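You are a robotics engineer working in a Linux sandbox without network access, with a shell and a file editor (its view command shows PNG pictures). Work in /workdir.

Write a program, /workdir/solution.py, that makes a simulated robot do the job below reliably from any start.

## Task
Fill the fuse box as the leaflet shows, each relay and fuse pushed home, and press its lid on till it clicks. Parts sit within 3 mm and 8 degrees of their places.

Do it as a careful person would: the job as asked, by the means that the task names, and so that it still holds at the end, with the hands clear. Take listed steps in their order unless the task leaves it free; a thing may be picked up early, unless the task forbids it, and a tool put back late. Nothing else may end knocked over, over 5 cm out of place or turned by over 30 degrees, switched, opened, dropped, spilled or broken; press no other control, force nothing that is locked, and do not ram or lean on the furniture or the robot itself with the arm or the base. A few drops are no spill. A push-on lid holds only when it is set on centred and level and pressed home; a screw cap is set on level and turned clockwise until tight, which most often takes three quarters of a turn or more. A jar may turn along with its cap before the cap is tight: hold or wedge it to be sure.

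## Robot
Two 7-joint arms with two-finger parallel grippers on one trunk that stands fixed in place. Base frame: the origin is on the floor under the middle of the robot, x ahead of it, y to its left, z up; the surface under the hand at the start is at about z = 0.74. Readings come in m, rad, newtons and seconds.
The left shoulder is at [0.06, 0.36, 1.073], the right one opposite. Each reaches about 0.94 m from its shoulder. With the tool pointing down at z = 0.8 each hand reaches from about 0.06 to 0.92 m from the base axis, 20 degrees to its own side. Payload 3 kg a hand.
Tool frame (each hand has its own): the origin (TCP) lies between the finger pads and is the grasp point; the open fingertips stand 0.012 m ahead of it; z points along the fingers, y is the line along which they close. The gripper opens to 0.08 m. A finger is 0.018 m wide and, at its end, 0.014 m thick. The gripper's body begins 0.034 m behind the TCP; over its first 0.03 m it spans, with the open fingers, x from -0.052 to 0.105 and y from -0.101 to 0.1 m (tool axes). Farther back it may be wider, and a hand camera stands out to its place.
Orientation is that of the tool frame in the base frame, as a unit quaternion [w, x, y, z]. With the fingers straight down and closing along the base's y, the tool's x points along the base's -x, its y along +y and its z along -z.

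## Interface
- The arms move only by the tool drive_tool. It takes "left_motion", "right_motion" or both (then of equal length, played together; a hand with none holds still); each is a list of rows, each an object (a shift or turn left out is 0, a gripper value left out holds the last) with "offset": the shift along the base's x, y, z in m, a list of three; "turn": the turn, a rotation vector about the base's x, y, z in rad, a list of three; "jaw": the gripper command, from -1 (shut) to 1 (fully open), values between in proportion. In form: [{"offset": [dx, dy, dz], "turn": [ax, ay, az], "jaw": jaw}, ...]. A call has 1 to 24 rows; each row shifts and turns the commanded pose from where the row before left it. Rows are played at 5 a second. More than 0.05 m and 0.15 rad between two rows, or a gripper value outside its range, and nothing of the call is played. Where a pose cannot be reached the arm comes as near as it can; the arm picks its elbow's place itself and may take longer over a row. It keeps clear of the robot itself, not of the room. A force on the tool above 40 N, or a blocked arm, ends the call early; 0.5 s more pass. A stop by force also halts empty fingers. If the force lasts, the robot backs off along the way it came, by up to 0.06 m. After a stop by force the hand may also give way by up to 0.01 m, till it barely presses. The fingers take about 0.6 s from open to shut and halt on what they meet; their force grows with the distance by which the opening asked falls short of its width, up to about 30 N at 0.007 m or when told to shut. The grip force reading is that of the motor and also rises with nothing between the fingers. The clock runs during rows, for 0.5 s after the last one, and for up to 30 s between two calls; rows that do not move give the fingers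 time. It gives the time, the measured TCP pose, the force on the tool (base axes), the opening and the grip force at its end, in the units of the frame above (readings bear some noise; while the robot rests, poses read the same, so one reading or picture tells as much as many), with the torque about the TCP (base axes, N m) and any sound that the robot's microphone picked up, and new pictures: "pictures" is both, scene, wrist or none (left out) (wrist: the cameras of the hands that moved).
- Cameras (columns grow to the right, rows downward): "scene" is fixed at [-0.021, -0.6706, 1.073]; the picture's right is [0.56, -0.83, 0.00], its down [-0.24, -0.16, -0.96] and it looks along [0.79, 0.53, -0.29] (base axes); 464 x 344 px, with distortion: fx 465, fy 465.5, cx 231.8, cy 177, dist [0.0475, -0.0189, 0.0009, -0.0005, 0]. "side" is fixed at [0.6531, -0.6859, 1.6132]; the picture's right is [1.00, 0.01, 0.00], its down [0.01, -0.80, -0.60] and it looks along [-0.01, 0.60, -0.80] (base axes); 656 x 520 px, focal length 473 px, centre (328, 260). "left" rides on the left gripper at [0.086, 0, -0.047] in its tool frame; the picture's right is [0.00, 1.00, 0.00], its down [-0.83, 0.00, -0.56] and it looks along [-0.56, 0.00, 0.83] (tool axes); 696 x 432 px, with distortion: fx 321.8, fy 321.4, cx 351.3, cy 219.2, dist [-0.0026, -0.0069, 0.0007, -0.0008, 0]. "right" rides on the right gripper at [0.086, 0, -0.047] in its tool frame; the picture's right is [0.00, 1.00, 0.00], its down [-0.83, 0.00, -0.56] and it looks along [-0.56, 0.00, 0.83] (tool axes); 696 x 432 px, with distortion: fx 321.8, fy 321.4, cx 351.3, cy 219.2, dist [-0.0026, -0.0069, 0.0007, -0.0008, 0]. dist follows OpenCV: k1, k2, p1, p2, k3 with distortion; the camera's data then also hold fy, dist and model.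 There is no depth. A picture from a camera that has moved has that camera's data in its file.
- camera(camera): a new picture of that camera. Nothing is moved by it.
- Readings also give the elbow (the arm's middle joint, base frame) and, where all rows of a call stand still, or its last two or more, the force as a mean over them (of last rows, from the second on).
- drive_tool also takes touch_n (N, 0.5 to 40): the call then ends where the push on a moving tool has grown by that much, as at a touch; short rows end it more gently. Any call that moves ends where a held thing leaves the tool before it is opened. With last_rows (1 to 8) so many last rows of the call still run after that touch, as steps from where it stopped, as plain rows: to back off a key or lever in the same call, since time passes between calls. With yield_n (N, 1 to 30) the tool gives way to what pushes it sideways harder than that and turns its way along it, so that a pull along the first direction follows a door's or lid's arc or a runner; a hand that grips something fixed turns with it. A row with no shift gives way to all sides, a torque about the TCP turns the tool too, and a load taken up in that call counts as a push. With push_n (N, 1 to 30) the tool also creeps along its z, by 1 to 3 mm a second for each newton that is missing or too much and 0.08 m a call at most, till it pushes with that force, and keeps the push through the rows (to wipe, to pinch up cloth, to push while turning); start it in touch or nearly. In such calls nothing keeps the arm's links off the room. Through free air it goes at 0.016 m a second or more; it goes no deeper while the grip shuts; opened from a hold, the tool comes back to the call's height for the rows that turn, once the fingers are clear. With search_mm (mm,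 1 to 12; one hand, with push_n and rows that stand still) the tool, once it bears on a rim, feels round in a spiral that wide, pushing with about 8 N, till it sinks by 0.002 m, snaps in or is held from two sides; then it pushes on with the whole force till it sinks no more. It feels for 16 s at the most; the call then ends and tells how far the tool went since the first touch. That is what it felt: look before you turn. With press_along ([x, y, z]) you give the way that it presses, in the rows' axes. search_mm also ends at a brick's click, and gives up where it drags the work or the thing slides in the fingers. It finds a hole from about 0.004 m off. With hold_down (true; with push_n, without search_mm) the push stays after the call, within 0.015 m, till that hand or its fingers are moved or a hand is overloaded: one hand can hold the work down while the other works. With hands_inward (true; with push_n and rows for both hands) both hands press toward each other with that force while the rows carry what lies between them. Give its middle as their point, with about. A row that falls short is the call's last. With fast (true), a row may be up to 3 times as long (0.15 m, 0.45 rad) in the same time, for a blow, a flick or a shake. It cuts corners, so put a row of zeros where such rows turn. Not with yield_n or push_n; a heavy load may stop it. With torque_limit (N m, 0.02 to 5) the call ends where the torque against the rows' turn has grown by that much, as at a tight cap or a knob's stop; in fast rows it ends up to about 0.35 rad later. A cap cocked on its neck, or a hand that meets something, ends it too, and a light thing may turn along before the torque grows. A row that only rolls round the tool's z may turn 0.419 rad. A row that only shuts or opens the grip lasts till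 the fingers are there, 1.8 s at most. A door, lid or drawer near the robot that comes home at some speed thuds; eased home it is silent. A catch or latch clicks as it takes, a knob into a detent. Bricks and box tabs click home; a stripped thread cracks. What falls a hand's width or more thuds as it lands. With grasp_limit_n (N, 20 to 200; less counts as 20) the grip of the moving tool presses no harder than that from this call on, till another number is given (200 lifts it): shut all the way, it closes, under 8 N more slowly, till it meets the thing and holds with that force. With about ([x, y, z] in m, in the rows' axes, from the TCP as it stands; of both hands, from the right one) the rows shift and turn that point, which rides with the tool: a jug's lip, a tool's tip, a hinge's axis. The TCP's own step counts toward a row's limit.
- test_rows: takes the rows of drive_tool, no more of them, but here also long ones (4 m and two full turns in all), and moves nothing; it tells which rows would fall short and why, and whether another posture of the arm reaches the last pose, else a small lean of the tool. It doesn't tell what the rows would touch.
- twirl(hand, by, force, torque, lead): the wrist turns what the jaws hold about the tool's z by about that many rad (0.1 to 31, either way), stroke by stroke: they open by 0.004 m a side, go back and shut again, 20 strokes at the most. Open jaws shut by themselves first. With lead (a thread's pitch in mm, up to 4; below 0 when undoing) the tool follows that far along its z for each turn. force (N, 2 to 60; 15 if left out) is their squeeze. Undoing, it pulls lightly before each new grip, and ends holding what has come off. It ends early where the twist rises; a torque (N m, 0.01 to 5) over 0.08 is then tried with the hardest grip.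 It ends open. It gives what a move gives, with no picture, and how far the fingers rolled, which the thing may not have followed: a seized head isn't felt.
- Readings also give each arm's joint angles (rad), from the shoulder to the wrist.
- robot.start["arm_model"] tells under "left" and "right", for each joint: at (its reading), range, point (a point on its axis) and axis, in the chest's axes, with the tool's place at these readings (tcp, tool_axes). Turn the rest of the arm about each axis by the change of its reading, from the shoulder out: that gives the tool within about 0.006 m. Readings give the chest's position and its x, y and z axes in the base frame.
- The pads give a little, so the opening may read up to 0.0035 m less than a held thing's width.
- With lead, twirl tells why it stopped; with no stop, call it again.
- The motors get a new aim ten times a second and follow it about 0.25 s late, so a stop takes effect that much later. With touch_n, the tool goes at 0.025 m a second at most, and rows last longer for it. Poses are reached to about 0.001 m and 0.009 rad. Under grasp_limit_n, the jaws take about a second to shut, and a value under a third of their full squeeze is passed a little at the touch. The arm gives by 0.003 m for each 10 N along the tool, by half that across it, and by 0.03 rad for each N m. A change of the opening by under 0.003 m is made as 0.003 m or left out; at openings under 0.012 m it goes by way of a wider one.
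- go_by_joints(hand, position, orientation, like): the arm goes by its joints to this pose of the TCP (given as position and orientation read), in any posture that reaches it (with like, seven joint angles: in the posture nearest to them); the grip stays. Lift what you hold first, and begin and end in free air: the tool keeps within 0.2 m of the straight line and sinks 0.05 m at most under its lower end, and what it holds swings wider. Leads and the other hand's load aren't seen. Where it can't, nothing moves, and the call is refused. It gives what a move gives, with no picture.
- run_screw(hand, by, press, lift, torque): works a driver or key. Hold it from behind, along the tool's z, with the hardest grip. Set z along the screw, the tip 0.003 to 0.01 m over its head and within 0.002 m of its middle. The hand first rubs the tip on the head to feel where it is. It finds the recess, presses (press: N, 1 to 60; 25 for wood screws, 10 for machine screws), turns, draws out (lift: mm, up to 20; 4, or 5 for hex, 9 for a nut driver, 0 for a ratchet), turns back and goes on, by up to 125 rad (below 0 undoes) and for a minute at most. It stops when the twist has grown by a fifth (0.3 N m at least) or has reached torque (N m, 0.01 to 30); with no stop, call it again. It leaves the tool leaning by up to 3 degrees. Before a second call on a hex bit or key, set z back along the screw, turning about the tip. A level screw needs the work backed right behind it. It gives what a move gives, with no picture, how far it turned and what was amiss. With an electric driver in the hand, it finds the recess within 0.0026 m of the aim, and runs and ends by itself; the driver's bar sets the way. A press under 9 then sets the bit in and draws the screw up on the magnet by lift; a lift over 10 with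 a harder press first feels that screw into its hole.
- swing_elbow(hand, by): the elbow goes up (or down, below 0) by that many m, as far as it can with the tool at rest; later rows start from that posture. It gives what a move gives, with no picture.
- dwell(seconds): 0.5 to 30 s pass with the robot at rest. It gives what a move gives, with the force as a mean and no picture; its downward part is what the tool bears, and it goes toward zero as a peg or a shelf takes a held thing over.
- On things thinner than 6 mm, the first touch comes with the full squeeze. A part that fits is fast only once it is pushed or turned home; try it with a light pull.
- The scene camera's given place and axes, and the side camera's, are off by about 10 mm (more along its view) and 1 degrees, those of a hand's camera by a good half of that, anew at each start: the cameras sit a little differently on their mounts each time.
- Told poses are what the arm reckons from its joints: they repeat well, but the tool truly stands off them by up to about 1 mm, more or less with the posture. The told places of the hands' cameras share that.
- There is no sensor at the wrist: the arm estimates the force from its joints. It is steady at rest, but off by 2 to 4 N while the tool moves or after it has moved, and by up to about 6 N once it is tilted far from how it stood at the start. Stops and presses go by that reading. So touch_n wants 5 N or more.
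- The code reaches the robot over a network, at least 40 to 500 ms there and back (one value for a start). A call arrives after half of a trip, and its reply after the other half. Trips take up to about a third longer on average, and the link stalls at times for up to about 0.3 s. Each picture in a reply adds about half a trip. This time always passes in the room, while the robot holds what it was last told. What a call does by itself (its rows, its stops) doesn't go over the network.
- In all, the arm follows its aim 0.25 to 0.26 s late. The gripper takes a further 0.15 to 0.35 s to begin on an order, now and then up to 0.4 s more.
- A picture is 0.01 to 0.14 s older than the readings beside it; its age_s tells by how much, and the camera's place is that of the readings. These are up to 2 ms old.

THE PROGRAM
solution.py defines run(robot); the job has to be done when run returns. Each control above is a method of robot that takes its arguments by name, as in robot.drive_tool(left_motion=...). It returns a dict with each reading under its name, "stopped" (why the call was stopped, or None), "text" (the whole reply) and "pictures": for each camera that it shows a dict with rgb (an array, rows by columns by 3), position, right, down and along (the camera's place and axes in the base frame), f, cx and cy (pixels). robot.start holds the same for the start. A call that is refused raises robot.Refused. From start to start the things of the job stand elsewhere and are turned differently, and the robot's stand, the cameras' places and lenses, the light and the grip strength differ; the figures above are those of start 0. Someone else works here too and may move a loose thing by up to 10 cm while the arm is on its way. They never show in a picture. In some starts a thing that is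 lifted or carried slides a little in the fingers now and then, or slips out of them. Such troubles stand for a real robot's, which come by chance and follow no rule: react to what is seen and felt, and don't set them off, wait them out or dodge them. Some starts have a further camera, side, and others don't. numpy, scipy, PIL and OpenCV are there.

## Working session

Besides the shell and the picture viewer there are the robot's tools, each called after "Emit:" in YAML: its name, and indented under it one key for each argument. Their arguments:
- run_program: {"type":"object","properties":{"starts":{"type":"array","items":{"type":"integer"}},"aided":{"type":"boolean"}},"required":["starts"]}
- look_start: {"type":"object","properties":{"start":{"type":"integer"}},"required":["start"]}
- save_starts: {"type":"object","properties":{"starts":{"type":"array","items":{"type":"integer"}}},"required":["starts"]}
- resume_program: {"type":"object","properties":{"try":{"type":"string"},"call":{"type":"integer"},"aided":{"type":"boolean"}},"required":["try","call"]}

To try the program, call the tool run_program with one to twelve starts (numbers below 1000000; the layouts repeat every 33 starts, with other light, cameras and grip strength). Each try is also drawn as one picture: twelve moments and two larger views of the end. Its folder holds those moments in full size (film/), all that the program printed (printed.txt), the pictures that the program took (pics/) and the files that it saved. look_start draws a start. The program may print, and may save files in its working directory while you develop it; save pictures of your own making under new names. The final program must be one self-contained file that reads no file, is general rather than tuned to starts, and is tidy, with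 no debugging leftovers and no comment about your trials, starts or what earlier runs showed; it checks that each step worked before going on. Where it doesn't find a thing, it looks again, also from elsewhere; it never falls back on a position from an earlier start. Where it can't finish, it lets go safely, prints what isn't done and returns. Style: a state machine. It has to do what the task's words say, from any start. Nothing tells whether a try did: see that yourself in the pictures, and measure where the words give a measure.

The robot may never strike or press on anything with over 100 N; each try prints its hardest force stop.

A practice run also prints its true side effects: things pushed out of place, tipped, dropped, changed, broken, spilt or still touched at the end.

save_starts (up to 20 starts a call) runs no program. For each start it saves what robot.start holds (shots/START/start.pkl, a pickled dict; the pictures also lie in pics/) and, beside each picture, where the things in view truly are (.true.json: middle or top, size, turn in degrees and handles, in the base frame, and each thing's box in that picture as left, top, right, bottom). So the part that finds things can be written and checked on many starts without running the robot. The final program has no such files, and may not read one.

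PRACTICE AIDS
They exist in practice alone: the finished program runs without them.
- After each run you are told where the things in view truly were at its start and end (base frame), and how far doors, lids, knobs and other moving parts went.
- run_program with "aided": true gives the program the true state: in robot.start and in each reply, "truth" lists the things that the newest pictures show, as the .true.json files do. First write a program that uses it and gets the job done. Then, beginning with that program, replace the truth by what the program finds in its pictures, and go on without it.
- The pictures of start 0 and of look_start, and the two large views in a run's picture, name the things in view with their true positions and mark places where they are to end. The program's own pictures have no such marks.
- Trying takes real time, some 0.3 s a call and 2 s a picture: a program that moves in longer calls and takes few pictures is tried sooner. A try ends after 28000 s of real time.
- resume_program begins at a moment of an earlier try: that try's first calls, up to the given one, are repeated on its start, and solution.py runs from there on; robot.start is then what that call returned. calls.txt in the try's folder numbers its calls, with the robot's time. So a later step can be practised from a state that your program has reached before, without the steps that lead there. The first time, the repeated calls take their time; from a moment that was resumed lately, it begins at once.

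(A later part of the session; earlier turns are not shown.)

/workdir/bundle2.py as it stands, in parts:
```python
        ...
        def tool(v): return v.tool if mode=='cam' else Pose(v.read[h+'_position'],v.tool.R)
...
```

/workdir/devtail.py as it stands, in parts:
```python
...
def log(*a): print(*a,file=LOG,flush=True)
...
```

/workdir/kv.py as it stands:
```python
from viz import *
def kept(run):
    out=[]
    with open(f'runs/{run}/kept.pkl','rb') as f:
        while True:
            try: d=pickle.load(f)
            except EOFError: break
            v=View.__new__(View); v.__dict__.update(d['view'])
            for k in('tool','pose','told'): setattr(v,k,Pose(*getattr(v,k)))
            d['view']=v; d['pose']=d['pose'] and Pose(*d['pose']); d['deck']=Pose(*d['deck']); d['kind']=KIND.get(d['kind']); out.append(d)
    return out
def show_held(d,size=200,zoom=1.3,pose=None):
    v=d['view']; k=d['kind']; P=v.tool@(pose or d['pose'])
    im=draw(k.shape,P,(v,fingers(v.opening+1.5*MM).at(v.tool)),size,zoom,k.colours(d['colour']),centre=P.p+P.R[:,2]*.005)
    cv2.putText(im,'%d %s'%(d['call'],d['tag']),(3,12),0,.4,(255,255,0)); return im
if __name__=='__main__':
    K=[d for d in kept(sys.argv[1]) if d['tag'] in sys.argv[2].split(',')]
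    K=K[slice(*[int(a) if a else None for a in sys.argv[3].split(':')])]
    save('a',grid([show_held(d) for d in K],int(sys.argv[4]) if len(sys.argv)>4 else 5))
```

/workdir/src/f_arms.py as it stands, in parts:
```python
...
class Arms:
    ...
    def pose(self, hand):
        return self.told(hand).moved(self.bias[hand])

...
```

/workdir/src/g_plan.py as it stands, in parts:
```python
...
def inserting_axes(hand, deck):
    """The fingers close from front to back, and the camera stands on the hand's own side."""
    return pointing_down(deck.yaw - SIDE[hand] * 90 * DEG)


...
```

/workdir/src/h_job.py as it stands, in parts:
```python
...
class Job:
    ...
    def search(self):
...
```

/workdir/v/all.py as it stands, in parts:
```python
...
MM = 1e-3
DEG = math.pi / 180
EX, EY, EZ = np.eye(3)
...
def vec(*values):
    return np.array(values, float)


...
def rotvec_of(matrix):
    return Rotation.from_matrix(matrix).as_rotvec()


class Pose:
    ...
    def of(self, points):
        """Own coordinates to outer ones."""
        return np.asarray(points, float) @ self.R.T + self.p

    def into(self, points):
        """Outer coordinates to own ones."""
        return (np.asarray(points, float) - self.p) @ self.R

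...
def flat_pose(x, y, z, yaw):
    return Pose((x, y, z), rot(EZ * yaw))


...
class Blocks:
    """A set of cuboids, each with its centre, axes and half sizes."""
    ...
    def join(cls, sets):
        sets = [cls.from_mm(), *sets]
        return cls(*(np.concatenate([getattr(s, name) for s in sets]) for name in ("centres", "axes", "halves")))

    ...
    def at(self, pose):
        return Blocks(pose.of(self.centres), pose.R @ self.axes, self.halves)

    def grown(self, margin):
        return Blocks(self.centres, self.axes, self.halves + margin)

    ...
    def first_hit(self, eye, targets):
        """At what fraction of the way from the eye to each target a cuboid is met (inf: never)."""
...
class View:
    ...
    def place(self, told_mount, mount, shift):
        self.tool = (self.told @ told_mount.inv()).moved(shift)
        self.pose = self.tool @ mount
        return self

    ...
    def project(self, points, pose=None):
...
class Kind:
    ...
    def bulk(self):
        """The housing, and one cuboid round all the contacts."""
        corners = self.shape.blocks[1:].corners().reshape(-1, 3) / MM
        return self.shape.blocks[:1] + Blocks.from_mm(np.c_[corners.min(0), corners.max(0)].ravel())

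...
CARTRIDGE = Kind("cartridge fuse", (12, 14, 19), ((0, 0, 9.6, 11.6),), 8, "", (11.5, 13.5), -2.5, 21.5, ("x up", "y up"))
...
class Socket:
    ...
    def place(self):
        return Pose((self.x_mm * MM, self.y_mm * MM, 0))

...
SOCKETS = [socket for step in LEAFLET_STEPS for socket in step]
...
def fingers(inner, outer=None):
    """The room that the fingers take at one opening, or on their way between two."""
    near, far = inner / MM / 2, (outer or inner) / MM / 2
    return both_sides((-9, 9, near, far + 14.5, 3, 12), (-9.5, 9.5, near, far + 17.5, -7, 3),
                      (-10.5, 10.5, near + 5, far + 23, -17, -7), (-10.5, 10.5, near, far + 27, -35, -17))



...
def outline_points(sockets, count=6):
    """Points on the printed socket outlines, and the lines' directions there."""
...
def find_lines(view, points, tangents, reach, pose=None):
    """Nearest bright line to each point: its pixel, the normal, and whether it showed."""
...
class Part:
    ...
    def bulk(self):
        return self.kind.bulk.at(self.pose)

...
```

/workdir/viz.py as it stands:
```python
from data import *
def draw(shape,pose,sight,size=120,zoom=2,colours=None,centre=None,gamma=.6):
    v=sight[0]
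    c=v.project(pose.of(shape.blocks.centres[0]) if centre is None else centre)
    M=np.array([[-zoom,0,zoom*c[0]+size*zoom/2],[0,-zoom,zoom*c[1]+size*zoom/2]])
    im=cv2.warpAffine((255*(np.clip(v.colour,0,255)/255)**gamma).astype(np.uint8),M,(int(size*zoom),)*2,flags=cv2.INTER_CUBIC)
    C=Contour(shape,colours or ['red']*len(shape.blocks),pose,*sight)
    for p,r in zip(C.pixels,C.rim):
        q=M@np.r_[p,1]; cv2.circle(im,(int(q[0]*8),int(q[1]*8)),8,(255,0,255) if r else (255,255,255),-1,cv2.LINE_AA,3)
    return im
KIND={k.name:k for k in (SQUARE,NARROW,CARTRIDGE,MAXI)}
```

View /workdir/runs/012_start30/film.png

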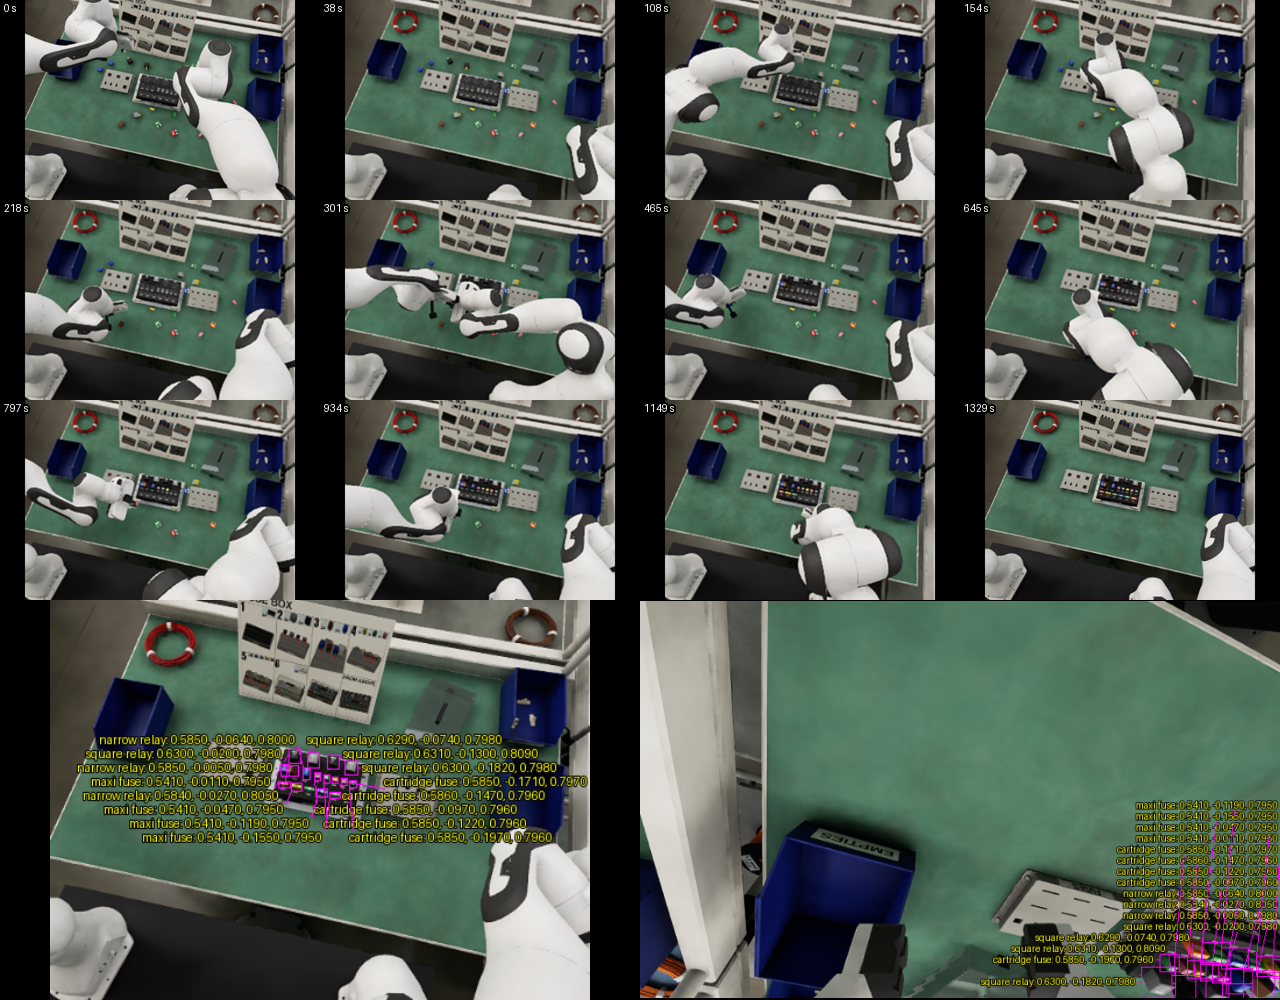

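```bash
cd /workdir && cat > t11.py <<'E'
from kv import *
import re
def deck_fix(view,deck,hidden):
    pts,tan=outline_points([s for s in SOCKETS if s.kind is not CARTRIDGE],8)
    P=deck.of(pts); ok=(hidden.first_hit(view.pose.p,P)>1)&(view.pose.into(P)[:,2]<.25)
    pts,tan=pts[ok],tan[ok]; x=np.zeros(4)
    f=lambda x: deck@flat_pose(*x[:3],x[3])
    for reach in (6,3):
        found,n,seen=find_lines(view,f(x).of(pts),tan@deck.R.T,reach)
        r=least_squares(lambda x:np.r_[((view.project(f(x).of(pts[seen]))-found[seen])*n[seen]).sum(1),x/vec(.003,.003,.001,.01)],x,loss='cauchy',f_scale=.7,x_scale=MM); x=r.x
    return x,seen.sum(),np.mean(abs(r.fun)<.6)
run=sys.argv[1]
L=open(f'runs/{run}/log.txt').read().split('\n')
K=[d for d in kept(run) if d['tag']=='hover']; done=[]
ends=[i for i,l in enumerate(L) if l.startswith('SEAT')]
for d,e in zip(K,ends):
    v=d['view']; so=SOCKETS[d['socket']]; deck=d['deck']; k=d['kind']
    hid=Blocks.join([fingers(v.opening).grown(2*MM).at(v.tool),k.bulk.at(v.tool@d['pose']).grown(2*MM)]+[s.kind.bulk.at(deck@s.place).grown(1.5*MM) for s in done]); done.append(so)
    x,n,q=deck_fix(v,deck,hid)
    rel=np.array([float(a) for a in re.search(r't\d+ \[([^\]]*)\]',L[e-2]).group(1).split()])*MM
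    seat=deck.of(so.place.p); tip=(v.tool@d['pose']).of(-EZ*k.contact_mm*MM)
    tk=[l for l in L[:e] if l.startswith('take')][-1]
    print(k.name[:3],v.hand[0],L[e][-1],'deck',(x[:3]/MM).round(1),'%.1f'%(x[3]/DEG),n,'%.2f'%q,'hovertool',((v.tool.p-seat)/MM).round(1)[:2],'tip',((tip-seat)/MM).round(1)[:2],'final',((rel-seat)/MM).round(1),'tilt',(rotvec_of(v.tool.R@inserting_axes(v.hand,deck).T)/DEG).round(1),tk[:28])
E
python t11.py 012_start30; python t11.py 012_start28;  python kv.py 012_start30 hover 0:15 5
```

```text
squ r 1 deck [-0.1  0.1  0.3] -0.1 236 0.99 hovertool [ 2.7 -1.3] tip [2.5 1. ] final [ 1.1 -1.3 26.5] tilt [ 1.6  0.2 -0.2] take [1.114 -0.527 -0.206] [
squ l 1 deck [ 0.4 -0.2 -0. ] -0.1 253 0.99 hovertool [-0.4  0.6] tip [-0.2 -0.1] final [ 0.1  0.3 25.1] tilt [ 2.1 -0.2  0.2] take [0.458 -0.170 -0.684] [
squ r 0 deck [0.  0.8 0.2] -0.0 190 0.92 hovertool [1.4 0.4] tip [1.5 1.7] final [ 2.7  0.4 36.7] tilt [-3.2 -0.1 -0.2] take [0.117 0.080 0.253] [2.
squ l 1 deck [0.1 0.3 0.1] 0.1 92 1.00 hovertool [-0.8  0.9] tip [-0.8  1.9] final [-0.1  0.6 25.3] tilt [2.4 0.  0.2] take [0.199 0.485 -0.245] [-
nar r 1 deck [-0.2  0.8  0.1] -0.1 178 1.00 hovertool [-0.3  2.2] tip [-0.3 -0.2] final [-0.7  3.5 25.7] tilt [-1.4 -0.1  0.2] take [-0.380 0.075 -0.609] [
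nar r 0 deck [ 0.   0.8 -0. ] -0.0 161 0.99 hovertool [-0.3  0.3] tip [-0.5  1.1] final [-0.1  1.4 37.3] tilt [-1.7  0.2  0.2] take [-1.370 -0.106 0.959] [
nar l 0 deck [-0.1  0.6  0.1] 0.0 90 1.00 hovertool [-0.4 -5.4] tip [-0.5 -0.9] final [-0.4 -5.5 24.4] tilt [4.4 0.1 0.1] take [0.169 0.158 1.081] [-0
car l 1 deck [-0.2  0.1 -0.1] 0.1 114 0.99 hovertool [ 0.4 -3.6] tip [ 0.4 -2.5] final [-0.  -2.  19.4] tilt [ 1.9 -0.  -0.1] take [-0.744 -0.416 -0.331] 
car l 1 deck [ 0.5 -0.2  0.2] 0.1 103 1.00 hovertool [-0.2 -0.3] tip [-0.2  1.5] final [-0.2 -0.7 23. ] tilt [2.7 0.1 0.3] take [0.340 0.034 0.399] [0.
car r 1 deck [ 0.2  0.4 -0.1] -0.1 99 0.97 hovertool [0.2 1.7] tip [0.2 0.8] final [-0.3  1.6 23.5] tilt [-1.1 -0.1  0.1] take [-0.753 -0.705 -0.229] 
car r 1 deck [0.4 0.5 0.1] -0.2 74 0.99 hovertool [-2.   1.6] tip [-2.   2.4] final [-0.9 -0.  21.2] tilt [ 0.3 -0.  -0.3] take [-0.022 -0.629 0.565] [
car l 1 deck [-0.2  0.4  0.2] -0.1 82 1.00 hovertool [ 1.2 -0.4] tip [1.3 0.9] final [ 1.1 -0.9 23.3] tilt [ 1.5 -0.2 -0.1] take [0.096 0.864 0.300] [0.
max r 1 deck [-0.3 -0.1 -0. ] -0.0 80 1.00 hovertool [0.4 1.1] tip [0.4 1. ] final [-0.   0.9 20.5] tilt [ 0.7  0.  -0.1] take [-0.948 0.086 0.505] [-
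max r 1 deck [-0.3  0.3 -0. ] -0.2 88 1.00 hovertool [0.1 0.4] tip [ 0.1 -0.4] final [ 0.4 -0.1 24.2] tilt [ 1.8 -0.  -0.1] take [0.074 -0.173 0.723] [-
max l 1 deck [-0.3  0.3 -0.1] -0.0 5 1.00 hovertool [-0.6 -1.6] tip [-0.6 -0. ] final [-0.7 -2.3 21.9] tilt [ 3.5 -0.   0.1] take [0.226 0.113 -0.479] [0
max l 1 deck [0. 0. 0.] 0.0 0 1.00 hovertool [-1.6 -1.5] tip [-1.7 -0.5] final [-0.9 -2.2 19.6] tilt [ 2.2  0.1 -0.3] take [-0.162 -0.031 -0.653] 
max l 1 deck [0. 0. 0.] 0.0 0 1.00 hovertool [ 1.7 -1. ] tip [1.4 0.4] final [ 1.1 -0.6 21.9] tilt [-0.5  0.6 -0.4] take [0.098 0.216 0.314] [1.
max l 1 deck [0. 0. 0.] 0.0 0 1.00 hovertool [ 0.9 -1.8] tip [0.7 0.3] final [ 0.5 -2.9 22.2] tilt [-0.4  0.5 -0.3] take [-0.071 -0.296 0.637] [
squ r 1 deck [-0.1  0.1  0.4] -0.0 245 0.99 hovertool [-0.4 -1.5] tip [-0.4  1.1] final [ 0.1 -0.1 27.9] tilt [ 1.6 -0.   0.2] take [-0.282 -0.329 0.379] [
squ r 1 deck [-0.5 -0.2 -0.6] -0.0 233 0.98 hovertool [-1.   2.3] tip [-1.   1.7] final [-0.1  2.2 26.9] tilt [-0.2  0.1 -0.3] take [-0.061 0.665 0.771] [-
squ l 1 deck [ 0.5 -0.3 -0.1] -0.0 152 1.00 hovertool [0.1 2. ] tip [0.1 0.7] final [ 0.6 -2.  27.3] tilt [ 2.9  0.  -0.4] take [-0.432 -0.562 -0.111] 
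squ r 1 deck [ 0.1 -0.3  0.2] -0.1 116 0.95 hovertool [ 0.6 -1.5] tip [ 0.6 -1. ] final [ 0.1 -0.4 25.7] tilt [-1.9 -0.1  0. ] take [0.260 0.497 -0.264] [0
nar r 1 deck [ 0.1 -0.4  0.2] -0.2 170 1.00 hovertool [-0.3  2.4] tip [-0.3 -0.2] final [ 0.6  2.8 25.2] tilt [-2.5 -0.1  0.1] take [-0.013 -0.056 -0.320] 
nar r 1 deck [ 0.  -0.4  0.1] -0.2 165 0.98 hovertool [ 1.1 -5.2] tip [ 1.2 -0.9] final [ 0.9 -4.  30. ] tilt [ 5.1 -0.   0.1] take [0.195 -0.597 -0.269] [
nar l 1 deck [ 0.6 -0.1 -0.1] -0.0 86 1.00 hovertool [ 0.6 -2.3] tip [0.5 0.1] final [ 0.6 -2.7 25.5] tilt [1.3 0.1 0. ] take [0.507 0.573 0.210] [0.
car r 1 deck [-0.  -0.8 -0.1] -0.2 126 0.98 hovertool [0.4 0.2] tip [ 0.2 -1.2] final [ 0.2 -0.4 22.6] tilt [ 3.   0.3 -0.2] take [0.310 0.274 0.046] [0.
car l 0 deck [ 1.  0. -0.] 0.1 100 1.00 hovertool [ 1.8 -1. ] tip [ 1.8 -0.2] final [ 2.6 -2.7 29. ] tilt [ 0.1  0.1 -0.1] take [0.306 0.355 -0.544] [0
car l 1 deck [ 0.7 -0.1 -0.1] 0.1 107 1.00 hovertool [ 0.4 -1.4] tip [ 0.3 -1.5] final [ 0.8 -0.1 21.7] tilt [ 2.9  0.3 -0.2] take [0.358 0.831 0.924] [1.
car r 1 deck [ 0.6 -0.1  0.3] -0.0 71 1.00 hovertool [-1.7  0.8] tip [-1.7 -0.2] final [-1.6  2.7 21.2] tilt [-2.4  0.1  0.1] take [-0.766 1.077 0.357] [-
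car l 1 deck [ 0.1  0.1 -0.4] -0.1 82 1.00 hovertool [0.8 1.8] tip [0.5 1.4] final [ 0.6  1.5 18.4] tilt [ 1.3  0.5 -0.2] take [0.258 -0.487 -0.203] [
max l 1 deck [ 0.6  0.  -0. ] -0.0 8 1.00 hovertool [0.3 2.6] tip [0.1 1.8] final [ 0.7  1.7 21.4] tilt [-1.5  0.3 -0.5] take [-0.260 0.559 -0.341] [
max l 0 deck [0. 0. 0.] 0.0 0 1.00 hovertool [-0.2  1.1] tip [-0.2  2.2] final [ 1.7  0.4 31.4] tilt [-3.9 -0.  -0.3] take [0.949 -0.323 0.917] [0
max r 1 deck [-0.  -0.4  0.2] -0.4 80 0.99 hovertool [0.1 0.9] tip [0.1 0.4] final [ 0.2  0.7 21.2] tilt [-0.1  0.1 -0.2] take [0.067 -0.745 0.843] [0
```

View /workdir/v/a.png

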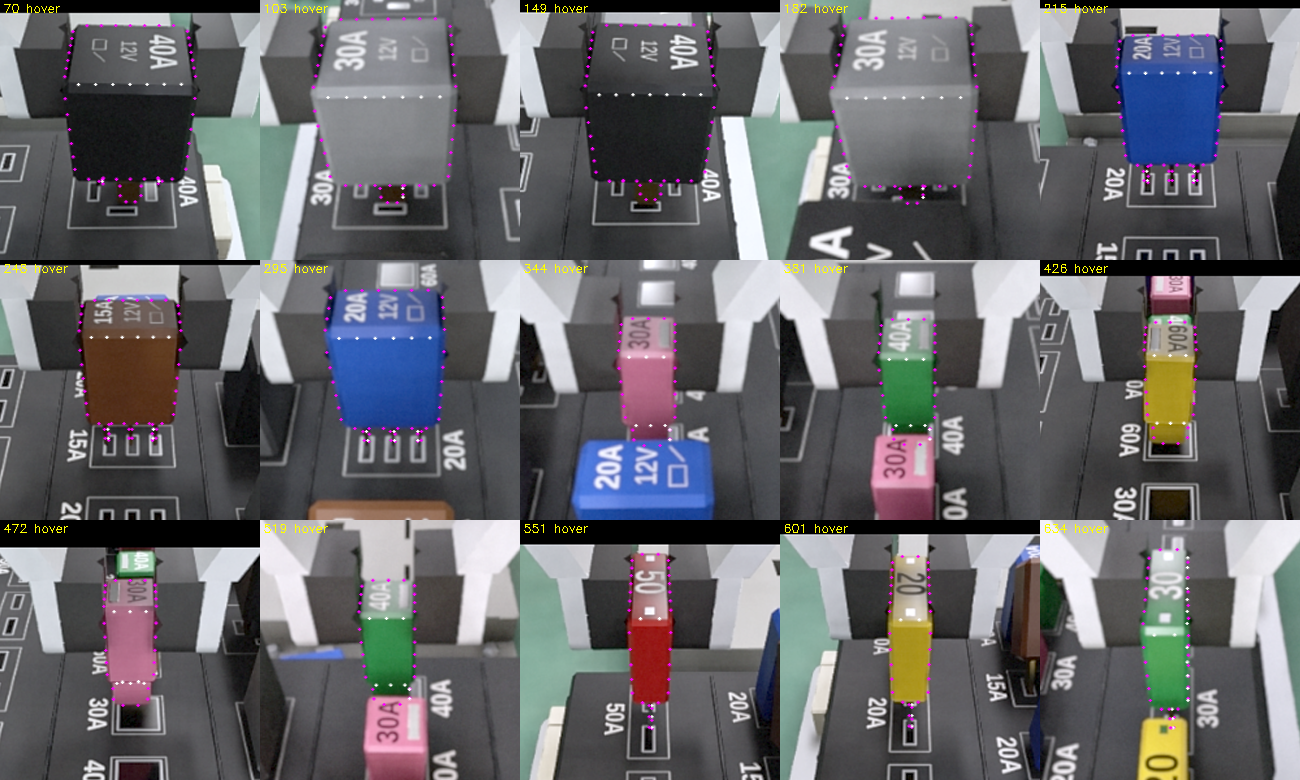

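```bash
cd /workdir && ls && wc -l src/*.py && cat build.sh devtail.py devexp.py
```

```text
allbox.py
big.pkl
boxfit.py
build.sh
bundle.py
bundle2.py
cal.pkl
cal_all.py
col0.py
data.py
dev_survey.py
devexp.py
devtail.py
dv.py
env0.py
he.py
kv.py
lg.py
log.txt
mounts.pkl
parts.pkl
parts0.py
pics
pnp.pkl
pnp2.pkl
ref.npy
rows.npy
runs
shots
show.py
solution.py
src
start0
t1.py
t10.py
t11.py
t2.py
t3.py
t4.py
t5.py
t6.py
t7.py
t8.py
t9.py
tr.py
util.py
v
viz.py
xlib.py
xlib2.py
  257 src/a_core.py
  176 src/b_model.py
  124 src/c_box.py
  197 src/d_fit.py
  165 src/e_find.py
  157 src/f_arms.py
  224 src/g_plan.py
  332 src/h_job.py
 1632 total
#!/bin/bash
cd /workdir
if [ "$1" = final ]; then cat src/[a-z]_*.py | grep -v '#dev$' > solution.py
else cat src/[a-z]_*.py > solution.py; python - <<'P'
t=open('devtail.py').read().replace("exec(open('/workdir/devexp.py').read())",open('devexp.py').read())
open('solution.py','a').write(t)
P
fi
python -c "import ast;ast.parse(open('solution.py').read())" && wc -l solution.py


import pickle, os, time, traceback, copy
LOG=open('log.txt','w')
np.set_printoptions(suppress=True,linewidth=250,precision=3,formatter={'float':lambda x:('%.1f'%x if abs(x)>=1.5 or x==0 else '%.3f'%x)})
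def log(*a): print(*a,file=LOG,flush=True)
def say(*a): log(*a); SAID.append(' '.join(map(str,a)))
SAID=[]; KEPT=[]; NCALL=[0]; LAST={}
def vd(v): return dict(hand=v.hand,opening=v.opening,rgb=v.rgb,focal=v.focal,centre=v.centre,dist=v.dist,size=v.size,tool=(v.tool.p,v.tool.R),pose=(v.pose.p,v.pose.R),told=(v.told.p,v.told.R))
def keep(tag,job,pose=None,view=None):
    v=view or LAST['view']
    with open('kept.pkl','ab') as f: pickle.dump(dict(tag=tag,view=vd(v),kind=job.part and job.part.kind.name,colour=job.part and job.part.colour,pose=pose and (pose.p,pose.R),socket=SOCKETS.index(job.socket) if job.socket else None,deck=(job.scene.deck.p,job.scene.deck.R),call=NCALL[0]),f)
def checkpoint(job,state): pass
def dev_offset(job): return np.zeros(3)
_look=Arms.look
def look(self,hand):
    NCALL[0]+=1; LAST['view']=_look(self,hand); return LAST['view']
Arms.look=look
_play=Arms.play
def play(self,motions,**o):
    NCALL[0]+=1; r=_play(self,motions,**o); R=self.reading
    for h in motions:
        log('      #%d'%NCALL[0],h[0],len(motions[h]),'t%.0f'%R['clock'],self.pose(h).p*1e3,'F',self.force(h),'w%.1f'%(self.opening(h)*1e3),'q',np.round(R[h+'_joint angles'],1).tolist(),R['stopped'] or '',R.get('heard',''))
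    return r
Arms.play=play
exec(open('/workdir/devexp.py').read())
def run(robot):
    t=time.time(); job=Job(robot)
    try: job.run()
    except Exception: say(traceback.format_exc())
    print('seated',len(job.scene.seated),'snaps',job.arms.clicks,'clock',job.arms.reading['clock'],'real %.0f'%(time.time()-t),[s for s in SAID if not (s.startswith('SEAT') and s.endswith(' 1'))])
def checkpoint(job,state):
    if job.socket and job.tries[job.socket]>4 or job.tries['recover']>3: raise RuntimeError('dev abort')
```

```bash
cd /workdir && cat src/a_core.py src/b_model.py
```

```text
"""Fill the fuse box as the leaflet shows and press its lid on.

The parts lie on their sides. One hand picks a part up, the other takes it by
its head and pushes it into its socket. Everything is located with the two hand
cameras, which are first calibrated on the socket outlines printed on the box.
Lengths are in metres and angles in radians unless a name says otherwise.
"""
import itertools
import math
from collections import Counter
from dataclasses import dataclass, field
from enum import Enum, auto
from functools import cached_property

import cv2
import numpy as np
from scipy import ndimage
from scipy.optimize import least_squares
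from scipy.spatial.transform import Rotation

MM = 1e-3
DEG = math.pi / 180
EX, EY, EZ = np.eye(3)
HANDS = ("left", "right")
SIDE = {"left": 1.0, "right": -1.0}
OTHER = {"left": "right", "right": "left"}


# ---------------------------------------------------------------- geometry

def vec(*values):
    return np.array(values, float)


def unit(v):
    return v / max(np.linalg.norm(v), 1e-12)


def wrap(angle, period=2 * math.pi):
    return (angle + period / 2) % period - period / 2


def rot(rotvec):
    return cv2.Rodrigues(np.asarray(rotvec, float))[0]


def rotvec_of(matrix):
    return Rotation.from_matrix(matrix).as_rotvec()


class Pose:
    """A rigid placement: position p and axes as the columns of R."""

    def __init__(self, p=(0, 0, 0), R=np.eye(3)):
        self.p, self.R = np.array(p, float), np.array(R, float)

    def __matmul__(self, other):
        return Pose(self.p + self.R @ other.p, self.R @ other.R)

    def inv(self):
        return Pose(-self.R.T @ self.p, self.R.T)

    def of(self, points):
        """Own coordinates to outer ones."""
        return np.asarray(points, float) @ self.R.T + self.p

    def into(self, points):
        """Outer coordinates to own ones."""
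        return (np.asarray(points, float) - self.p) @ self.R

    def moved(self, shift):
        return Pose(self.p + shift, self.R)

    def nudged(self, twist):
        """Shifted and turned along its own axes by six small numbers."""
        return self @ Pose(twist[:3], rot(twist[3:]))

    @property
    def yaw(self):
        return math.atan2(self.R[1, 0], self.R[0, 0])


def flat_pose(x, y, z, yaw):
    return Pose((x, y, z), rot(EZ * yaw))


def pointing_down(yaw=0.0, pitch=0.0):
    """Tool axes. At yaw 0 the camera looks away from the robot; pitch raises its view."""
    return rot(EZ * yaw) @ rot(-EY * pitch) @ np.diag([-1.0, 1.0, -1.0])


def mm_and_degrees(twist):
    return vec(*twist) * np.repeat([MM, DEG], 3)


def ramp(value, zero, one):
    return np.clip((value - zero) / (one - zero), 0, 1)


class Blocks:
    """A set of cuboids, each with its centre, axes and half sizes."""

    def __init__(self, centres, axes, halves):
        self.centres, self.axes, self.halves = centres, axes, halves

    @classmethod
    def from_mm(cls, *bounds):
        """Each is given as (x from, x to, y from, y to, z from, z to)."""
        ends = np.array(bounds, float).reshape(-1, 3, 2) * MM
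        return cls(ends.mean(2), np.tile(np.eye(3), (len(ends), 1, 1)), np.abs(ends[..., 1] - ends[..., 0]) / 2)

    @classmethod
    def join(cls, sets):
        sets = [cls.from_mm(), *sets]
        return cls(*(np.concatenate([getattr(s, name) for s in sets]) for name in ("centres", "axes", "halves")))

    def __add__(self, other):
        return Blocks.join([self, other])

    def __len__(self):
        return len(self.centres)

    def __getitem__(self, chosen):
        return Blocks(self.centres[chosen], self.axes[chosen], self.halves[chosen])

    def at(self, pose):
        return Blocks(pose.of(self.centres), pose.R @ self.axes, self.halves)

    def grown(self, margin):
        return Blocks(self.centres, self.axes, self.halves + margin)

    def corners(self):
        signs = np.array(list(itertools.product((-1, 1), repeat=3)))
        return (self.centres[:, None] + np.einsum("bij,bkj->bki", self.axes, signs * self.halves[:, None]))

    def distances(self, points):
        """From each point to each cuboid."""
        local = np.einsum("...bi,bij->...bj", np.asarray(points)[..., None, :] - self.centres, self.axes)
        return np.linalg.norm(np.maximum(np.abs(local) - self.halves, 0), axis=-1)

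    def first_hit(self, eye, targets):
        """At what fraction of the way from the eye to each target a cuboid is met (inf: never)."""
        nearest = np.full(len(targets), np.inf)
        for centre, axes, half in zip(self.centres, self.axes, self.halves):
            start, ways = ((eye - centre) @ axes)[:, None], axes.T @ (targets - eye).T + 1e-12
            one, two = (-half[:, None] - start) / ways, (half[:, None] - start) / ways
            enter, leave = np.minimum(one, two).max(0), np.maximum(one, two).min(0)
            nearest = np.where((enter < leave) & (enter > 0), np.minimum(nearest, enter), nearest)
        return nearest

    def gaps(self, other, beyond=0.03):
        """For each cuboid the gap to the nearest of the others; below zero where they overlap."""
        result = np.full(len(self), beyond)
        mine, theirs = np.nonzero(other.distances(self.centres) - np.linalg.norm(self.halves, axis=1)[:, None] < beyond)
        turn = np.einsum("nji,njk->nik", self.axes[mine], other.axes[theirs])
        shift = np.einsum("nji,nj->ni", self.axes[mine], other.centres[theirs] - self.centres[mine])
        own, foreign = np.broadcast_to(np.eye(3), turn.shape), turn.transpose(0, 2, 1)
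        crossed = np.cross(own[:, :, None], foreign[:, None]).reshape(-1, 9, 3)
        ways = np.concatenate([own, foreign, crossed / np.maximum(np.linalg.norm(crossed, axis=2, keepdims=True), 0.01)], 1)
        apart = (np.abs(ways @ shift[..., None]) - np.abs(ways) @ self.halves[mine][..., None]
                 - np.abs(ways @ turn) @ other.halves[theirs][..., None])[..., 0]
        np.minimum.at(result, mine, np.where(np.linalg.norm(ways, axis=2) > 0.99, apart, -1).max(1))
        return result


# ----------------------------------------------------------------- cameras

MAT_COLOUR = vec(84, 128, 109)


class View:
    """One picture, with the poses of the camera and the tool that it was taken from."""

    def __init__(self, picture, hand, opening):
        self.hand, self.opening, self.rgb = hand, opening, picture["rgb"]
        self.focal = vec(picture["f"], picture.get("fy", picture["f"]))
        self.centre = vec(picture["cx"], picture["cy"])
        self.dist = np.array(picture.get("dist", np.zeros(5)), float)
        self.size = vec(self.rgb.shape[1], self.rgb.shape[0])
        axes = np.array([picture["right"], picture["down"], picture["along"]], float).T
        self.told = Pose(picture["position"], Rotation.from_matrix(axes).as_matrix())
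        self.tool = self.pose = self.told

    def place(self, told_mount, mount, shift):
        self.tool = (self.told @ told_mount.inv()).moved(shift)
        self.pose = self.tool @ mount
        return self

    @cached_property
    def grey(self):
        return cv2.cvtColor(self.rgb, cv2.COLOR_RGB2GRAY).astype(np.float32)

    @cached_property
    def colour(self):
        """The picture with its cast and exposure taken out by means of the bench's green mat."""
        pixels = self.rgb[::4, ::4].reshape(-1, 3).astype(float)
        red, green, blue = pixels.T
        mat = pixels[(green > red * 1.15) & (green > blue * 1.03) & (green > 50)]
        gain = MAT_COLOUR / np.median(mat, 0) if len(mat) > 500 else np.ones(3)
        return (self.rgb * gain).astype(np.float32)

    def project(self, points, pose=None):
        q = (pose or self.pose).into(points)
        depth = np.maximum(q[..., 2], 1e-3)
        x, y = np.clip(q[..., 0] / depth, -2, 2), np.clip(q[..., 1] / depth, -2, 2)
        k1, k2, p1, p2, k3 = self.dist
        r = np.minimum(x * x + y * y, 2.5)
        gain = 1 + r * (k1 + r * (k2 + r * k3))
        bent = np.stack([x * gain + 2 * p1 * x * y + p2 * (r + 2 * x * x),
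                         y * gain + p1 * (r + 2 * y * y) + 2 * p2 * x * y], -1)
        return bent * self.focal + self.centre

    def rays(self, pixels):
        pixels = np.asarray(pixels, float)
        matrix = np.array([[self.focal[0], 0, self.centre[0]], [0, self.focal[1], self.centre[1]], [0, 0, 1]])
        flat = cv2.undistortPoints(pixels.reshape(-1, 1, 2), matrix, self.dist).reshape(-1, 2)
        return (np.c_[flat, np.ones(len(flat))] @ self.pose.R.T).reshape(pixels.shape[:-1] + (3,))

    def on_level(self, pixels, height):
        rays = self.rays(pixels)
        return self.pose.p + rays * ((height - self.pose.p[2]) / np.minimum(rays[..., 2:], -1e-3))

    def inside(self, pixels, margin=2):
        return np.all((pixels >= margin) & (pixels <= self.size - 1 - margin), -1)

    def scale_at(self, point):
        """Pixels per metre at a point."""
        return self.focal[0] / max(self.pose.into(point)[2], 0.02)


def sample(image, pixels):
    """Bilinear samples of an image at an array of (column, row) pairs."""
    shape = pixels.shape[:-1]
    flat = pixels.reshape(-1, 2).astype(np.float32)
    count = len(flat)
    if count == 0:
        return np.zeros(shape + image.shape[2:], image.dtype)
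    grid = np.resize(flat, (-(-count // 256), 256, 2))
    out = cv2.remap(image, grid, None, cv2.INTER_LINEAR, borderMode=cv2.BORDER_REPLICATE)
    return out.reshape((-1,) + image.shape[2:])[:count].reshape(shape + image.shape[2:])


def peak_offsets(response, steps):
    """Place and height of each row's highest value, between the samples."""
    rows = np.arange(len(response))
    best = np.clip(response.argmax(1), 1, response.shape[1] - 2)
    before, at, after = (response[rows, best + k] for k in (-1, 0, 1))
    bend = np.minimum(before - 2 * at + after, -1e-6)
    shift = np.clip(0.5 * (before - after) / bend, -1, 1)
    return steps[best] + shift * (steps[1] - steps[0]), np.where((at >= before) & (at >= after), at, 0)


def image_normals(view, points, tangents, pose=None):
    pixels = view.project(points, pose)
    along = view.project(points + tangents * 0.2 * MM, pose) - pixels
    along /= np.maximum(np.linalg.norm(along, axis=-1, keepdims=True), 1e-9)
    return pixels, np.stack([-along[..., 1], along[..., 0]], -1)


# ------------------------------------------------- what the things look like

def shade(rgb):
    """Hue in degrees, saturation and brightness of balanced colours."""
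    red, green, blue = rgb[..., 0], rgb[..., 1], rgb[..., 2]
    total = red + green + blue
    a, b = (red - green) / (total + 30), (red + green - 2 * blue) / (total + 30) / math.sqrt(3)
    return np.degrees(np.arctan2(b, a)), np.hypot(a, b), total / 3


# Hue, its tolerance, and the saturation and brightness from which on a colour counts.
HUES = {"blue": (-105, 25, 0.11, 0), "brown": (50, 16, 0.12, 0), "pink": (2, 28, 0.045, 0),
        "green": (161, 13, 0.15, 0), "yellow": (86, 14, 0.16, 60), "red": (32, 11, 0.2, 0),
        "orange": (56, 11, 0.25, 55), "brass": (78, 24, 0.11, 0), "mat": (183, 20, 0.1, 0)}


def likeness(colour, shades):
    """How much, from 0 to 1, pixels look like a named colour."""
    hue, saturation, light = shades
    if colour == "pale":
        return ramp(light, 95, 135) * ramp(saturation, 0.095, 0.055)
    if colour == "dull":
        return ramp(light, 215, 180) * ramp(saturation, 0.095, 0.055)
    if colour == "tin":
        return ramp(light, 40, 70) * ramp(saturation, 0.1, 0.055)
    if colour == "smoke":
        return ramp(saturation, 0.115, 0.08)
    middle, tolerance, least, lit = HUES[colour]
    like = ramp(np.abs(wrap(hue - middle, 360)), 1.5 * tolerance, 0.6 * tolerance)
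    like = like * ramp(saturation, 0.7 * least, 1.3 * least) * ramp(light, 0.6 * lit - 1, 1.2 * lit)
    return like * ramp(light, 150, 115) * ramp(saturation, 0.5, 0.4) if colour == "brown" else like


class Shape:
    """Cuboids with points along their edges, for finding a thing in pictures."""

    def __init__(self, blocks, spacing=4 * MM, bevel=0.25 * MM):
        self.blocks, rows = blocks, []
        for index, (centre, half) in enumerate(zip(blocks.centres, blocks.halves)):
            for along in range(3):
                count = int(np.clip(round(2 * half[along] / spacing), 0, 12))
                for one, two, k in itertools.product((-1, 1), (-1, 1), range(count)):
                    tangent, first, second = np.roll(np.eye(3), -along, 0) * vec(1, one, two)[:, None]
                    point = centre + (half - bevel) * (first + second + tangent * 0.9 * ((2 * k + 1) / count - 1))
                    rows.append((point, tangent, first, second, index, 2 * half[along] / count))
        self.points, self.tangents, self.first, self.second, self.owner, self.lengths = map(np.array, zip(*rows))


STANCES = {"x up": np.array([EZ, -EY, EX]).T, "y up": np.array([EY, EZ, EX]).T,
           "head up": np.eye(3), "head down": np.diag([1.0, -1.0, -1.0])}


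@dataclass(frozen=True)
class Kind:
    """A kind of part. Its frame lies where housing and contacts meet, z points to
    its head, and x runs from the front of the box to the back once it is seated."""
    name: str
    body: tuple        # size of the housing in mm
    contacts: tuple    # (x, y, size x, size y) of each blade or plug in mm
    contact_mm: float
    metal: str         # colour of the contacts; empty for a plug of the housing's colour
    outline: tuple     # size of the white outline round its socket in mm
    giver_mm: float    # place along z of the fingers that pick it up
    taker_mm: float    # place along z of the fingers that take it over
    stances: tuple     # the ways it mostly lies

    @cached_property
    def size(self):
        return vec(*self.body) * MM

    @cached_property
    def middle(self):
        return EZ * self.size[2] / 2

    @cached_property
    def shape(self):
        x, y, z = self.body
        return Shape(Blocks.from_mm((-x / 2, x / 2, -y / 2, y / 2, 0, z), *(
            (u - du / 2, u + du / 2, v - dv / 2, v + dv / 2, -self.contact_mm, 0) for u, v, du, dv in self.contacts)))

    @cached_property
    def bulk(self):
        """The housing, and one cuboid round all the contacts."""
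        corners = self.shape.blocks[1:].corners().reshape(-1, 3) / MM
        return self.shape.blocks[:1] + Blocks.from_mm(np.c_[corners.min(0), corners.max(0)].ravel())

    def resting(self, stance):
        """Its pose on a level surface, with the middle of the housing above the origin."""
        pose = Pose(R=STANCES[stance])
        pose = pose.moved(-pose.of(self.middle))
        return pose.moved(-EZ * pose.of(self.bulk.corners())[..., 2].min())

    def equals(self, pose):
        """The poses that look the same as a given one."""
        count = 4 if self.body[0] == self.body[1] else 2
        return [pose @ flat_pose(0, 0, 0, 2 * math.pi * k / count) for k in range(count)]

    def colours(self, colour):
        """What to look for on the housing and on each contact."""
        colour = colour if colour in HUES else "dull"
        return [colour] + [self.metal or colour] * len(self.contacts)


SQUARE = Kind("square relay", (28, 28, 25),
              ((8.6, 0, 1.4, 6.3), (-8.6, 0, 1.4, 6.3), (0, 8.6, 6.3, 1.4), (0, -8.6, 6.3, 1.4)),
              12, "brass", (30.1, 30.1), 3.0, 24.0, ("x up",))
NARROW = Kind("narrow relay", (23, 15.5, 25), ((7, 0, 1.4, 6.3), (0, 0, 1.4, 6.3), (-7, 0, 1.4, 6.3)),
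              12, "brass", (25.1, 17.6), 0.5, 25.5, ("y up", "x up"))
CARTRIDGE = Kind("cartridge fuse", (12, 14, 19), ((0, 0, 9.6, 11.6),), 8, "", (11.5, 13.5), -2.5, 21.5, ("x up", "y up"))
MAXI = Kind("maxi fuse", (9, 29, 21.5), ((0, 8, 1.2, 8), (0, -8, 1.2, 8)),
            12.5, "tin", (11.1, 31.1), 0.5, 21.5, ("x up",))
KINDS = (SQUARE, NARROW, CARTRIDGE, MAXI)


@dataclass(frozen=True)
class Socket:
    kind: Kind
    colour: str
    x_mm: float
    y_mm: float

    @property
    def place(self):
        return Pose((self.x_mm * MM, self.y_mm * MM, 0))

    def __str__(self):
        return f"{self.colour} {self.kind.name} (socket at {self.x_mm:g}, {self.y_mm:g} mm)"


# Steps 2 to 5 of the leaflet, each from left to right, in the frame of the box's deck.
LEAFLET_STEPS = (
    [Socket(SQUARE, c, 44, y) for c, y in zip(("black", "grey", "black", "grey"), (81, 27, -27, -81))],
    [Socket(NARROW, c, 0, y) for c, y in zip(("blue", "brown", "blue"), (95, 66, 37))],
    [Socket(CARTRIDGE, c, 0, y)
     for c, y in zip(("pink", "green", "yellow", "pink", "green"), (4, -21, -46, -71, -96))],
    [Socket(MAXI, c, -44, y)
     for c, y in zip(("red", "yellow", "green", "blue", "green", "orange"), (90, 54, 18, -18, -54, -90))],
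)
SOCKETS = [socket for step in LEAFLET_STEPS for socket in step]
DECK_HEIGHT = 50 * MM


def both_sides(*bounds):
    return Blocks.from_mm(*bounds, *((x0, x1, -y1, -y0, z0, z1) for x0, x1, y0, y1, z0, z1 in bounds))


# The bench, in a frame that lies on the mat under the middle of the box.
BOX = Blocks.from_mm((-73, 73, -118, 118, 6, 38), (-68, 68, -113, 113, 38, 50))
PLATES = Blocks.from_mm((-91, 91, -140, 140, 0, 7)) + both_sides((-52, 72, 163, 346, 0, 3.5))
HOLDERS = both_sides((-52, 72, 174, 335, 0, 19))
CORNERS = both_sides((46, 85, 118, 129, 0, 20), (-85, -46, 118, 129, 0, 20),
                     (73, 85, 90, 129, 0, 20), (-85, -73, 90, 129, 0, 20))
BOLTS = both_sides(*((x - 3, x + 3, y - 3, y + 3, 0, z) for x, y, z in
                     ((20, 131, 10), (-20, 131, 10), (60, 168, 7), (-41, 168, 7), (60, 341, 7), (-41, 341, 7))))
BINS = Blocks.from_mm((-32, 165, 486, 640, 0, 110), (-32, 440, -650, -490, 0, 110), (468, 560, -800, 800, 0, 90))
MAT = Blocks.from_mm((-350, 470, -680, 680, -40, 0))

# The leaflet from the middle of its lower edge, and the lid from the middle of its rim.
LEAFLET = (Blocks.from_mm((0, 20, -212, 212, 0, 310)).at(Pose(R=rot(EY * 21 * DEG)))
           + Blocks.from_mm((0, 190, -212, 212, 0, 4), (70, 120, -100, 100, 0, 150)))
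LID = Shape(Blocks.from_mm((-73, 73, -118, 118, 0, 41), (-5, 5, -35, 35, 41, 57)), 8 * MM)

# The camera as the data sheet places it in the tool frame.
TOLD_MOUNT = Pose((0.086, 0, -0.047), rot(-EY * 34.3 * DEG) @ rot(EZ * 90 * DEG))
TIP = 12 * MM
PALM = Blocks.from_mm((-18, 18, -102, 102, -60, -35), (-30, 30, -104, 104, -110, -60), (-53, -28, -17, 17, -90, -46),
                      (20, 80, -12, 12, -100, -55), (73, 113, -16, 16, -90, -43), (-50, 50, -50, 50, -270, -110))


def fingers(inner, outer=None):
    """The room that the fingers take at one opening, or on their way between two."""
    near, far = inner / MM / 2, (outer or inner) / MM / 2
    return both_sides((-9, 9, near, far + 14.5, 3, 12), (-9.5, 9.5, near, far + 17.5, -7, 3),
                      (-10.5, 10.5, near + 5, far + 23, -17, -7), (-10.5, 10.5, near, far + 27, -35, -17))
```

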